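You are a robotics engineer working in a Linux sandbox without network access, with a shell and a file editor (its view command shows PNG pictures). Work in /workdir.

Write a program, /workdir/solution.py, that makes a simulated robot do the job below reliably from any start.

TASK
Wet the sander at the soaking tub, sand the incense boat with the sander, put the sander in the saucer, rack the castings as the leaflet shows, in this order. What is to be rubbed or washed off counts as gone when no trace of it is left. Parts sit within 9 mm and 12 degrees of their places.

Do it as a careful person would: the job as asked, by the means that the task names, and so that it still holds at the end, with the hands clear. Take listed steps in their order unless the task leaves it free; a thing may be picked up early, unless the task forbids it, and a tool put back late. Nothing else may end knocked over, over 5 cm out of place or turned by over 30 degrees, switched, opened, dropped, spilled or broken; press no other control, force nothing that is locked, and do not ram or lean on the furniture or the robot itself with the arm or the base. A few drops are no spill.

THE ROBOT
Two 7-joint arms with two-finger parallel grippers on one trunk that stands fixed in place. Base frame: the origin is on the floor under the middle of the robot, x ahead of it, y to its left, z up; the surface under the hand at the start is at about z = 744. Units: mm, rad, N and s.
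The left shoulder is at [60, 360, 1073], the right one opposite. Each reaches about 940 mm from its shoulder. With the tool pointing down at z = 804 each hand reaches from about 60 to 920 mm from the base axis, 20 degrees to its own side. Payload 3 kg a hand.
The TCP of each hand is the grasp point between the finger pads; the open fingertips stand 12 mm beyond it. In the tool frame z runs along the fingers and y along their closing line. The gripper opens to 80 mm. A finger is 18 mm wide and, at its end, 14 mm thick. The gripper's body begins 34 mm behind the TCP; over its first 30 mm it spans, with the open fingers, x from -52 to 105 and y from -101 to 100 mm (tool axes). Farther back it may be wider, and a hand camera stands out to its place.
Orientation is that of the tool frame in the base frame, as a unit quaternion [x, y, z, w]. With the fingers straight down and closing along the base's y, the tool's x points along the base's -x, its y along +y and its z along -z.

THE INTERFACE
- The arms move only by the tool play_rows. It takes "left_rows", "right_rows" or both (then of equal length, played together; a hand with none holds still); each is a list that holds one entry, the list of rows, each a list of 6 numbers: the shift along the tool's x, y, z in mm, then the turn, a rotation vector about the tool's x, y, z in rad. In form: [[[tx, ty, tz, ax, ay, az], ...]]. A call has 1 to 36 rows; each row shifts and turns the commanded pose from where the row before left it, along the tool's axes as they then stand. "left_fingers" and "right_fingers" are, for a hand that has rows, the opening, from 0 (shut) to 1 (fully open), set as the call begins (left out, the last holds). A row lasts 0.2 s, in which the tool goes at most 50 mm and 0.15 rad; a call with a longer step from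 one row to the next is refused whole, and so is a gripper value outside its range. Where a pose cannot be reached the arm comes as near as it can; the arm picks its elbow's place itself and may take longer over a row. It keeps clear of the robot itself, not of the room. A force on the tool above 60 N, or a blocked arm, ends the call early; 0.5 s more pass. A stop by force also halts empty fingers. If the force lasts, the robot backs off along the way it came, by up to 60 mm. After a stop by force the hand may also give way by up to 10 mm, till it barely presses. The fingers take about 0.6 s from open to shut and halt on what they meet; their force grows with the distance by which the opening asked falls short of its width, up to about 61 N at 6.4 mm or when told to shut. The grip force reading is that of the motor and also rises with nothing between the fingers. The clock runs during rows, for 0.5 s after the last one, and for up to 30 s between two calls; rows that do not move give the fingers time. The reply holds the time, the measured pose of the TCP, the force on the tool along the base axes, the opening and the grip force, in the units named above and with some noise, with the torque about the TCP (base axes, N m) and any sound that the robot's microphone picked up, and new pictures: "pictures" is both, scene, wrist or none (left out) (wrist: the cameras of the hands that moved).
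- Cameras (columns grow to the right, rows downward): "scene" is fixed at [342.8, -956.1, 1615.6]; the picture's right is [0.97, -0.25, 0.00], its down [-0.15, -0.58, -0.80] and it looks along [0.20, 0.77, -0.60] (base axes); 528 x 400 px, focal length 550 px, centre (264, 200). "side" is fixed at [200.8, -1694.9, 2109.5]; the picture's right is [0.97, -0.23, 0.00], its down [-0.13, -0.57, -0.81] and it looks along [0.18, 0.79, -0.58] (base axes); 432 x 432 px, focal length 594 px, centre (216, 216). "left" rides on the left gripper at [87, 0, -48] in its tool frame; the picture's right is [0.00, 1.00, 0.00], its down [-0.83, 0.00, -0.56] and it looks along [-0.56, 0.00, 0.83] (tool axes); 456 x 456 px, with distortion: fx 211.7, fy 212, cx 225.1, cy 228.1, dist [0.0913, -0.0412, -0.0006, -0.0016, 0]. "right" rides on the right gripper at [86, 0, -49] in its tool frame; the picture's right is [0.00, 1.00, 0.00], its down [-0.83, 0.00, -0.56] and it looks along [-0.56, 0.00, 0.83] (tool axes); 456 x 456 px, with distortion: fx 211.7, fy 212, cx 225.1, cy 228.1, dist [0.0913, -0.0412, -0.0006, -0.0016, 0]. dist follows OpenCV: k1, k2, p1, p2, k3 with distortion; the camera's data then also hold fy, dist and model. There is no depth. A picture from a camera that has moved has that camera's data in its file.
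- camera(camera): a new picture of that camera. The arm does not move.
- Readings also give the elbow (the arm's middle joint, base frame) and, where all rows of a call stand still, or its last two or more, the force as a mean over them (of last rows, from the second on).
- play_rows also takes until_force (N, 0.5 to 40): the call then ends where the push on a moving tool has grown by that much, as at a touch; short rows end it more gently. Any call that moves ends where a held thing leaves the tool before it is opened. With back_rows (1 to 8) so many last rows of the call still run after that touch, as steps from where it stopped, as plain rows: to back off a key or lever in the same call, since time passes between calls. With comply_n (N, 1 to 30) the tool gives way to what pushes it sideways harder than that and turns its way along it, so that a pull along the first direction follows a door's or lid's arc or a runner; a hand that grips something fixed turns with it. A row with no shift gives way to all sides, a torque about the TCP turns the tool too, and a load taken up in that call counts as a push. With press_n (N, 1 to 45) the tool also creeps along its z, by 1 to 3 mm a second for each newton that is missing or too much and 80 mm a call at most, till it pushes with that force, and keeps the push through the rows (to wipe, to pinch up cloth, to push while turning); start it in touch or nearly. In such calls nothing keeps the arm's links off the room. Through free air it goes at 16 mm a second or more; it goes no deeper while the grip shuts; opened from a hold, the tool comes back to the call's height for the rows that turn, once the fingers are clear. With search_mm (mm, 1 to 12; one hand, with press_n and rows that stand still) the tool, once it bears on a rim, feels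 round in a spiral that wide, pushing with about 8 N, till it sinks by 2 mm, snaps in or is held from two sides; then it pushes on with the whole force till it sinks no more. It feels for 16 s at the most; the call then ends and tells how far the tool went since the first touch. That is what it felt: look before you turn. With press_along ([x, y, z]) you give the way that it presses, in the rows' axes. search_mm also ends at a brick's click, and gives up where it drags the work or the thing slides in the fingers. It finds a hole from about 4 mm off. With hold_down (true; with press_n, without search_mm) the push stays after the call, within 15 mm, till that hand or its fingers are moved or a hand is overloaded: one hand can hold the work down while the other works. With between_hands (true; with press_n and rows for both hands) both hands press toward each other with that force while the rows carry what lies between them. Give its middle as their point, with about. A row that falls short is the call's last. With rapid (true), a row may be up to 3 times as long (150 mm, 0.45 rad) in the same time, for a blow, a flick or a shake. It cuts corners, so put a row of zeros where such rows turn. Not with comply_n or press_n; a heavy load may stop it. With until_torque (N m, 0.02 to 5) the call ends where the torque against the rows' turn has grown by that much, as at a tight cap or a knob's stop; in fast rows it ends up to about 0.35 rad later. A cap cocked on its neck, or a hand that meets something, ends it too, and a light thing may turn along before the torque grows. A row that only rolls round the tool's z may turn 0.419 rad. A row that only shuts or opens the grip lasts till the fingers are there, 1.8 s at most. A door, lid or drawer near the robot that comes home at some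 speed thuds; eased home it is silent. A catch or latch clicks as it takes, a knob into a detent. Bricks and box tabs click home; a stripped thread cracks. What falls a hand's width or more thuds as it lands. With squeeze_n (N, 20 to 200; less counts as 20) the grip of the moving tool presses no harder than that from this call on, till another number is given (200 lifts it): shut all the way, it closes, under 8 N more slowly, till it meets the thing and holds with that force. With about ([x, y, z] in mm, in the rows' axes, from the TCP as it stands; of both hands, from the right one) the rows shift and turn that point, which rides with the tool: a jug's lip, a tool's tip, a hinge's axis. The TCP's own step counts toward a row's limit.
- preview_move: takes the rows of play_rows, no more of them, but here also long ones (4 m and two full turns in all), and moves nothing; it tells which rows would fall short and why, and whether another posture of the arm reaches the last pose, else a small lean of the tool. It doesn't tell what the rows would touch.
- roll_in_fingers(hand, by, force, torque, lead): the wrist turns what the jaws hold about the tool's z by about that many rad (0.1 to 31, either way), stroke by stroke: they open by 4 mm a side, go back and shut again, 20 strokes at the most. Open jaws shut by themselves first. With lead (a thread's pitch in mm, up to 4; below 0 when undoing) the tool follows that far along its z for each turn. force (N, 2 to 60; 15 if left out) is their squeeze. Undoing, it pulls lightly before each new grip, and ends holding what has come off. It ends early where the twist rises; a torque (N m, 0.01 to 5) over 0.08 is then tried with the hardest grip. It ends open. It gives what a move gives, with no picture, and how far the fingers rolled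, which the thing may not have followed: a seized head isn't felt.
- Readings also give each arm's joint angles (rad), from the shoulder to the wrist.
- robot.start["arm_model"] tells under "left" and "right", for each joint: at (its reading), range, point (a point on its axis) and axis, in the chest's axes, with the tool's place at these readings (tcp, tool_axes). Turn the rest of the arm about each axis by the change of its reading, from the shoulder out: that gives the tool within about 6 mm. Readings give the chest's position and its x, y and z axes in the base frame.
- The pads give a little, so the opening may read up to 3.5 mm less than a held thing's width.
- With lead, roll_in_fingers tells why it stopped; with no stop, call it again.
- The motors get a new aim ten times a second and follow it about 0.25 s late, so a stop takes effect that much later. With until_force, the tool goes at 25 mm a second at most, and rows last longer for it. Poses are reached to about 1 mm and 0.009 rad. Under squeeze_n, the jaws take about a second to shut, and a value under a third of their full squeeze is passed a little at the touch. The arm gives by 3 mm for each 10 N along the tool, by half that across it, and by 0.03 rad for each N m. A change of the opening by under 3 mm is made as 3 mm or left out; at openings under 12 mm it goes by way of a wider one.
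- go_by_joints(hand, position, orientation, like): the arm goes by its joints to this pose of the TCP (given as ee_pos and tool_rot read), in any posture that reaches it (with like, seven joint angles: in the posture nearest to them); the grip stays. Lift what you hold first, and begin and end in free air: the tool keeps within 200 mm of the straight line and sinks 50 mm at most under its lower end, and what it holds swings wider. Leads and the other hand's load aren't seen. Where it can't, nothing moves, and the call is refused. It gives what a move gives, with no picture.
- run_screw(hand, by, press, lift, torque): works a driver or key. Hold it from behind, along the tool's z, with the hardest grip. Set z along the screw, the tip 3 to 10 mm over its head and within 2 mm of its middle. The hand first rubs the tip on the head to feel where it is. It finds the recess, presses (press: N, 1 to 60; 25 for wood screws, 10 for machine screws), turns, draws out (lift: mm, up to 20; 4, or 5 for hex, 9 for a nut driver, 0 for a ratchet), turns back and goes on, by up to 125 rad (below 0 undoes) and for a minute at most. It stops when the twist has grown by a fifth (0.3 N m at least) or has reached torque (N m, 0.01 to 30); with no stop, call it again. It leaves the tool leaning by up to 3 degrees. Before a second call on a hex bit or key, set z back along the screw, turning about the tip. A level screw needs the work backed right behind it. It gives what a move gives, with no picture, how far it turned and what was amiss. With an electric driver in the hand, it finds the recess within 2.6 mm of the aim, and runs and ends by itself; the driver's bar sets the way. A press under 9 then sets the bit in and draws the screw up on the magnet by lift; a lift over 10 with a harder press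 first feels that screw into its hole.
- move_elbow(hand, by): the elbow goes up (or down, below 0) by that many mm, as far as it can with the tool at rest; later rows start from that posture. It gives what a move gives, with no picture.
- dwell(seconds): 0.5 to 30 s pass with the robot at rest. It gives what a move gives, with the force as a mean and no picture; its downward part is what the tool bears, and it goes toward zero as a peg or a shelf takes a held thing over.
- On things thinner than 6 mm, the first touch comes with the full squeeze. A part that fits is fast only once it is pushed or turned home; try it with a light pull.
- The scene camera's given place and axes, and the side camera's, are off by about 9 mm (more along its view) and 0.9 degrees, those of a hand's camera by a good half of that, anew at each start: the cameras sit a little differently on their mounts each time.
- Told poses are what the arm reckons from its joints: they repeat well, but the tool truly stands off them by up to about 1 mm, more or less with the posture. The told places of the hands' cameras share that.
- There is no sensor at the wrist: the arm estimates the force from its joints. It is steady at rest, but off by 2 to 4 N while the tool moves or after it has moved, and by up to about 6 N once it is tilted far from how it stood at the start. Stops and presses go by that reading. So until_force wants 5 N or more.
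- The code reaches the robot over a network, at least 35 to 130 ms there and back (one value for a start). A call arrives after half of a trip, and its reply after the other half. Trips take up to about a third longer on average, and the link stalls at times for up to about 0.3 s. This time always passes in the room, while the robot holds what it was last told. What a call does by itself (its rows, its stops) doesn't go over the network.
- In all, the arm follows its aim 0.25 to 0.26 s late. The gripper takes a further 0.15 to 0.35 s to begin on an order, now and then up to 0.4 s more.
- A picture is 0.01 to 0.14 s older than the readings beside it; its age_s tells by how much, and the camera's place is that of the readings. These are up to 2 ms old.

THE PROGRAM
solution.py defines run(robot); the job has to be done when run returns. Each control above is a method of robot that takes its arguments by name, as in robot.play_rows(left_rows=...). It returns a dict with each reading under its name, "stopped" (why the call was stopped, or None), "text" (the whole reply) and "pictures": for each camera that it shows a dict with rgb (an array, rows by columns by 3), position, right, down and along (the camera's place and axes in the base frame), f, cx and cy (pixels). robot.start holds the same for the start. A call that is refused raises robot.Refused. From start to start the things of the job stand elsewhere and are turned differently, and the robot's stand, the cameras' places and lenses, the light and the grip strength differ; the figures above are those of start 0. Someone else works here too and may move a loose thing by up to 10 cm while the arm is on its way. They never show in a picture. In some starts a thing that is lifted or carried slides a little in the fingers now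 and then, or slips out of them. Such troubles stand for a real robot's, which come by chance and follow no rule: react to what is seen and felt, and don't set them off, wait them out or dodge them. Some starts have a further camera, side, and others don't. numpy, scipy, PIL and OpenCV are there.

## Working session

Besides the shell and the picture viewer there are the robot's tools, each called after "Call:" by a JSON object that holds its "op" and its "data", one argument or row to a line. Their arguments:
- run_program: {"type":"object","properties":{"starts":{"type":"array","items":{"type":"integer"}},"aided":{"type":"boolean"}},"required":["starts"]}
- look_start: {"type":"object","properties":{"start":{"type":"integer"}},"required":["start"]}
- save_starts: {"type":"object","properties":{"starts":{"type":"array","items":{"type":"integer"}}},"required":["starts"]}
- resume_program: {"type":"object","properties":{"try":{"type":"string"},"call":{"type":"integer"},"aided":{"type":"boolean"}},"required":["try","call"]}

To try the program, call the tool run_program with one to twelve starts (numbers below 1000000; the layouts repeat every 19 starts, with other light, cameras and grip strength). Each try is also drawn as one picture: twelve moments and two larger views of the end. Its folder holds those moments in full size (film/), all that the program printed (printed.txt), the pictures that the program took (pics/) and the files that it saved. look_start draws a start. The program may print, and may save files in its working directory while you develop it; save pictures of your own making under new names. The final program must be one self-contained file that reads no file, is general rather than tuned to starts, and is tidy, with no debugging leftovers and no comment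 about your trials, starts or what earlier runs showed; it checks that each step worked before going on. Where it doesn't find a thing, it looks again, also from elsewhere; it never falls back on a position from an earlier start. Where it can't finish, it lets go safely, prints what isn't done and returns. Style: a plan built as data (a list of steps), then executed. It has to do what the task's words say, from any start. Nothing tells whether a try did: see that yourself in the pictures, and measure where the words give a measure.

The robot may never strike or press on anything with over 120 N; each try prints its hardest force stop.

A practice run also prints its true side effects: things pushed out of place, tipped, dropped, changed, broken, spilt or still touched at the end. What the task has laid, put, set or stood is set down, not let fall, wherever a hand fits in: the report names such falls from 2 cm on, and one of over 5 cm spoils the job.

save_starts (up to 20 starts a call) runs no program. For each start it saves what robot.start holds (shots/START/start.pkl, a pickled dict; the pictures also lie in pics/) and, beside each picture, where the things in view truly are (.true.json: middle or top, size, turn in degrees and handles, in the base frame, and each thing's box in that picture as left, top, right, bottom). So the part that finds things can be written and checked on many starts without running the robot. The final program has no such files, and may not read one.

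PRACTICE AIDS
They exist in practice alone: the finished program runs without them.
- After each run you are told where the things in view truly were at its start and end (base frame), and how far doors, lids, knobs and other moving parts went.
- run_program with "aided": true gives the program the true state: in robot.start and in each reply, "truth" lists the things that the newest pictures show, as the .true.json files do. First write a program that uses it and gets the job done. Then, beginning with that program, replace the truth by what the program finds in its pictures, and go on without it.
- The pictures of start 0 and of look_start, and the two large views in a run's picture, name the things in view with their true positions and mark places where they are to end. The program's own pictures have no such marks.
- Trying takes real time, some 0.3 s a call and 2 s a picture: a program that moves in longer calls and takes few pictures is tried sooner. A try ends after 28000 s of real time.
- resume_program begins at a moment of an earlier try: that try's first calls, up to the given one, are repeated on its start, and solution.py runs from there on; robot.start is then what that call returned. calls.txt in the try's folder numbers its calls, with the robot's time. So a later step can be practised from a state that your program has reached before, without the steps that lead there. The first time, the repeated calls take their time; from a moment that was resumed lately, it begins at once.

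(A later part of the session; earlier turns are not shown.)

View /workdir/view/m1.png

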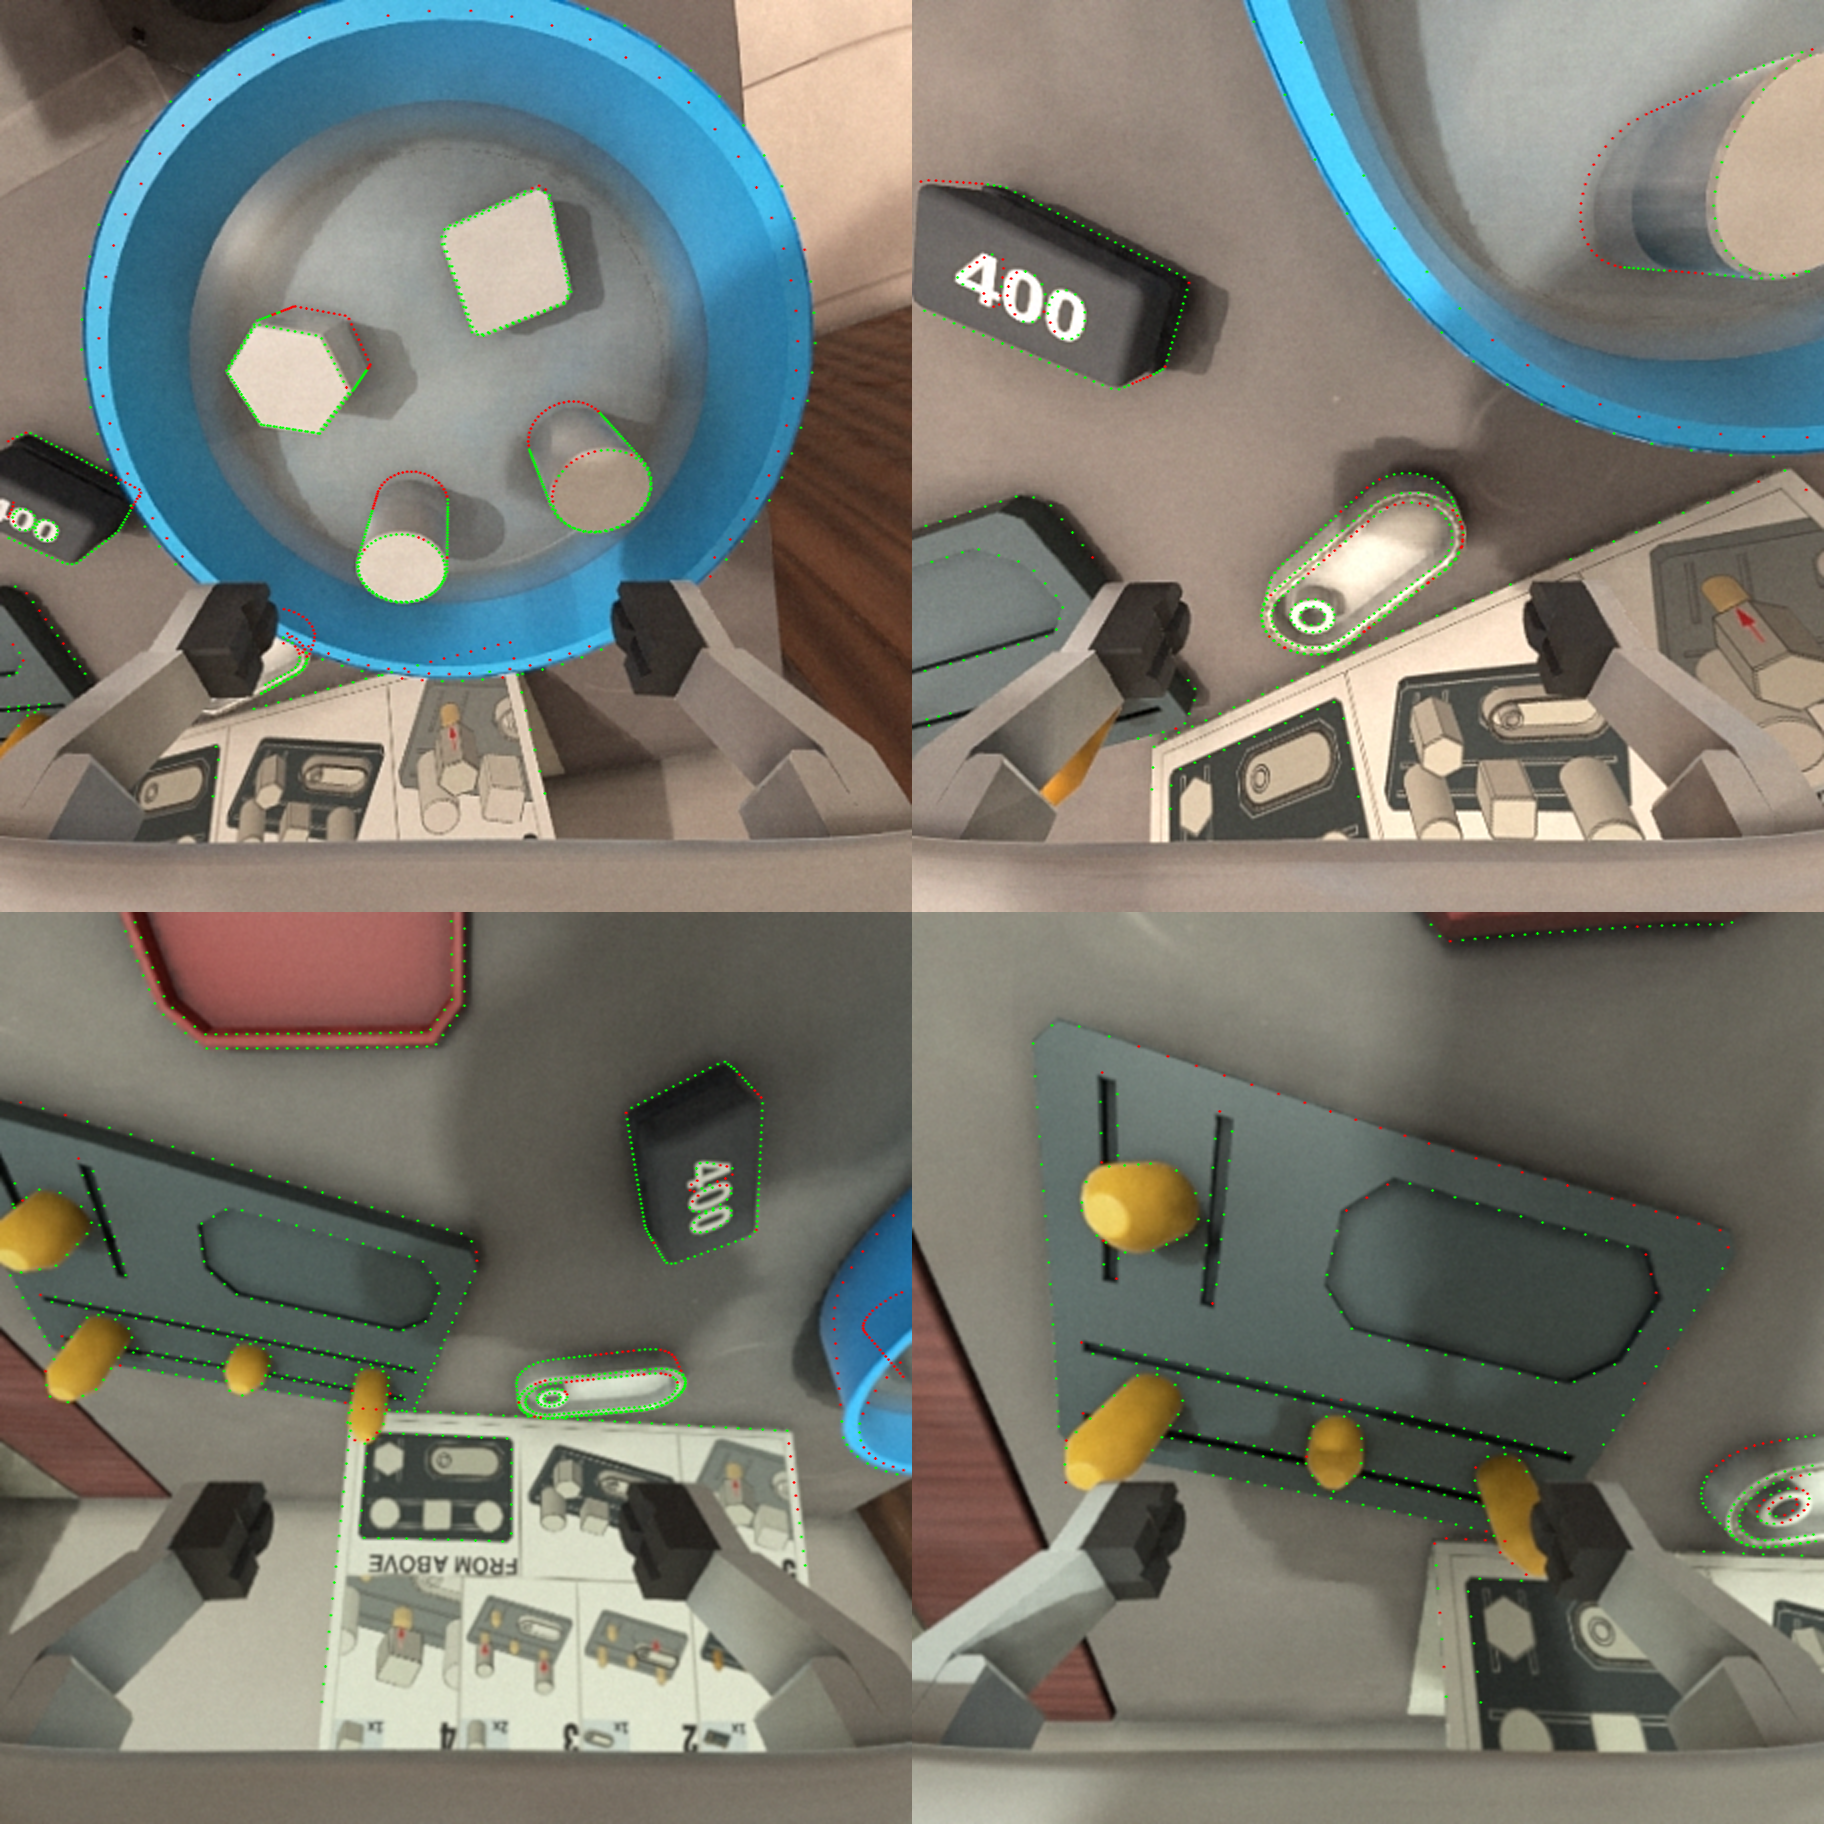

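```bash
cd /workdir && ls -R src dev && cat src/a_head.py src/b_shapes.py
```

```text
dev:
adj.pkl
base.py
crop.py
lib.py
meas.py
mont.py
mounts.pkl
sift.py
summ.py
t1.py

src:
a_head.py
b_shapes.py
c_vision.py
"""Wet-sand the incense boat, put the sander away and rack the castings.

The hand cameras are calibrated on the spot and every thing is located by fitting its outline
to their pictures.  Grasps and paths are chosen against a height map of what was found.
Lengths are in mm, angles in rad; a pose is a 4 x 4 matrix in the base frame.
"""
import itertools
import math
from collections import namedtuple

import cv2
import numpy as np
from scipy.optimize import least_squares
from scipy.spatial import ConvexHull
from scipy.spatial.transform import Rotation

PI = math.pi
DEG = PI / 180
UP = np.array([0.0, 0.0, 1.0])
HANDS = ("left", "right")


class Setback(Exception):
    """Something did not go as planned; the step looks again and starts over."""


# ---------------------------------------------------------------- poses

def pose(x=0.0, y=0.0, z=0.0, yaw=0.0):
    c, s = math.cos(yaw), math.sin(yaw)
    return np.array([[c, -s, 0, x], [s, c, 0, y], [0, 0, 1, z], [0, 0, 0, 1.0]])


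def turned(rx=0.0, ry=0.0, rz=0.0):
    out = np.eye(4)
    out[:3, :3] = cv2.Rodrigues(np.array([rx, ry, rz], float))[0]
    return out


def inverse(frame):
    return np.linalg.inv(frame)


def apply(frame, points):
    return points @ np.swapaxes(frame[..., :3, :3], -1, -2) + frame[..., None, :3, 3]


def raised(frame, by):
    return pose(z=by) @ frame


def nudged(frame, step):
    """The pose shifted by step[:3] and turned about its own origin by step[3:]."""
    out = turned(*step[3:]) @ frame
    out[:3, 3] = frame[:3, 3] + step[:3]
    return out


def yaw_of(frame):
    return math.atan2(frame[1, 0] - frame[0, 1], frame[0, 0] + frame[1, 1])


def tilt_of(frame):
    return math.acos(np.clip(frame[2, 2], -1, 1))


def wrap(angle, period=2 * PI):
    return (angle + period / 2) % period - period / 2


def unit(vectors):
    return vectors / (np.linalg.norm(vectors, axis=-1, keepdims=True) + 1e-12)


def apart(a, b):
    """Distance and angle between two poses."""
    angle = math.acos(np.clip(((a[:3, :3] * b[:3, :3]).sum() - 1) / 2, -1, 1))
    return float(np.linalg.norm(a[:3, 3] - b[:3, 3])), angle


# ---------------------------------------------------------------- shapes

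# How the inside of an outline differs from its outside: lighter, redder, yellower.
LIGHT, DARK, ANY = (1.0, 0.0, 0.0), (-1.0, 0.0, 0.0), (0.0, 0.0, 0.0)
RED, YELLOW, BLUE, SLATE = (0.0, 0.6, 0.15), (0.0, 0.15, 0.45), (0.0, -0.25, -0.3), (-0.3, -1.2, -0.6)

Solid = namedtuple("Solid", "points planes cue")
Loop = namedtuple("Loop", "points normal cue")
Shape = namedtuple("Shape", "solids loops symmetry height")


def disc(radius, z, x=0.0, y=0.0, sides=24, stretch=1.0):
    a = PI / 2 + np.arange(sides) * 2 * PI / sides
    return np.c_[x + radius * np.cos(a), y + stretch * radius * np.sin(a), np.full(sides, z)]


def oblong(length, width, z, cut=0.0, x=0.0, y=0.0):
    a, b = length / 2, width / 2
    half = [(a, b - cut), (a - cut, b), (cut - a, b), (-a, b - cut)] if cut else [(a, b), (-a, b)]
    return np.array([(x + s * u, y + s * v, z) for s in (1, -1) for u, v in half])


def stadium(reach, radius, z):
    a = np.linspace(-PI / 2, PI / 2, 11)
    end = np.c_[reach + radius * np.cos(a), radius * np.sin(a), np.full(len(a), z)]
    return np.vstack([end, end * [-1, -1, 1]])


def solid(cue, *outlines):
    """The convex body around some outlines."""
    points = np.vstack(outlines)
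    return Solid(points, np.unique(ConvexHull(points).equations.round(3), axis=0), cue)


def loop(cue, points):
    """A flat outline, seen from the side from which it runs anticlockwise."""
    return Loop(points, unit(np.cross(points, np.roll(points, -1, 0)).sum(0)), cue)


def pot(outline, height, symmetry):
    """A pot that stands mouth down; outline(inset, z) is its cross-section."""
    body = solid(LIGHT, outline(0, 0), outline(0, height - 2), outline(1.5, height))
    loops = [loop(LIGHT, outline(1, height)), loop(LIGHT, outline(0, 0)[::-1]), loop(DARK, outline(6, 0)[::-1])]
    return Shape([body], loops, symmetry, height)


def on_leaflet(points):
    return apply(pose(0, -95, 2) @ turned(rx=62 * DEG) @ pose(0, 148.5), points)


TUB_RADIUS, TUB_FLOOR, WATER = 151, 4, 32
DECK, POCKET_FLOOR, SAUCER_FLOOR = 16, 12, 3.5
POCKET = (-45.5, -42)
PEGS = [(-88, 47, 72), (88, 47, 72), (0, 47, 48), (88, -42, 58)]
BOAT_REACH, BOAT_RADIUS, BOAT_WALL = 37, 28, 5.5

SHAPES = {
    "tub": Shape([solid(BLUE, disc(118, 0, sides=48), disc(TUB_RADIUS, 80, sides=48), disc(150, 83, sides=48))],
                 [loop(ANY, disc(144, 83, sides=48))], 0, 83),
    "saucer": Shape([solid(RED, oblong(116, 76, 0, 12), oblong(116, 76, 16, 12))],
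                    [loop(DARK, oblong(107, 67, 16, 9.5))], 2, 16),
    "drainer": Shape(
        [solid(SLATE, oblong(260, 175, 0, 8), oblong(260, 175, DECK, 8))]
        + [solid(YELLOW, disc(13, DECK, x, y, 16), disc(13, top - 13, x, y, 16), disc(6, top, x, y, 16))
           for x, y, top in PEGS],
        [loop(DARK, oblong(238, 5.5, DECK, y=y)) for y in (28, 66)]
        + [loop(DARK, oblong(5.5, 70, DECK, x=x, y=-42)) for x in (69, 107)]
        + [loop(DARK, oblong(137, 63, DECK, 17, *POCKET))], 1, 72),
    "leaflet": Shape([solid(LIGHT, on_leaflet(oblong(420, 297, 0)), on_leaflet(oblong(420, 297, -2)))],
                     [loop(DARK, on_leaflet(oblong(134, 90, 0, 4, 126, -82)))], 1, 265),
    "sander": Shape(
        [solid(DARK, oblong(70, 42, 0, 1), oblong(70, 42, 9, 1), oblong(68, 41, 37, 2), oblong(64, 37, 40, 2))],
        [loop(LIGHT, np.array([(-6, -7.5, 40), (-6, 9, 40), (-10, 9, 40), (-18.5, -2, 40), (-18.5, -4.5, 40),
                               (-10, -4.5, 40), (-10, -7.5, 40)]))]
        + [loop(LIGHT, disc(5.8, 40, x, 0.5, 10, 1.5)) for x in (1.5, 13.7)], 1, 40),
    "boat": Shape([solid(ANY, stadium(BOAT_REACH, BOAT_RADIUS, 0), stadium(BOAT_REACH, BOAT_RADIUS, 20))],
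                  [loop(LIGHT, stadium(BOAT_REACH, BOAT_RADIUS, 20)),
                   loop(DARK, stadium(BOAT_REACH, BOAT_RADIUS - BOAT_WALL, 20)),
                   loop(LIGHT, disc(12.5, 18, BOAT_REACH, sides=20)),
                   loop(DARK, disc(7, 18, BOAT_REACH, sides=14))], 1, 20),
    "taper pot": pot(lambda inset, z: disc(25 - inset, z), 68, 0),
    "cube pot": pot(lambda inset, z: oblong(48 - 2 * inset, 48 - 2 * inset, z, 3.5), 44, 4),
    "six-sided pot": pot(lambda inset, z: disc((25 - inset) / math.cos(PI / 6), z, sides=6), 54, 6),
}
SHAPES["second taper pot"] = SHAPES["taper pot"]
POTS = ("taper pot", "second taper pot", "cube pot", "six-sided pot")
HOLLOW = ("tub", "saucer")


def block(xs, ys, zs):
    return np.array(list(itertools.product(xs, ys, zs)), float)


def finger_parts(opening):
    """Corner points of the fingers' convex parts, in the tool frame."""
    w = opening / 2
    parts = [block((-9, 9), (w, w + 14.5), (12, -7)),
             np.vstack([block((-9, 9), (w + 4, w + 15), (-7,)), block((-10.5, 10.5), (w + 8, w + 26), (-24,))]),
             block((-10.5, 10.5), (w + 2, w + 26), (-24, -34))]
    return parts + [part * [1, -1, 1] for part in parts]


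BACK_BOX_X, BACK_BOX_Z = 53, 47
HAND_PARTS = [
    np.vstack([block((-19, 19), (-96, 96), (-34,)), block((-27, 27), (-104, 104), (-100,))]),
    block((-BACK_BOX_X, -20), (-17, 17), (-BACK_BOX_Z, -83)),
    apply(pose(95, 0, -61) @ turned(ry=-34 * DEG), block((-14, 14), (-14, 14), (14, -14))),
    apply(pose(55, 0, -82) @ turned(ry=-22 * DEG), block((-32, 32), (-6, 6), (6, -6))),
    block((-44, 44), (-90, 90), (-105, -150)),
]
```

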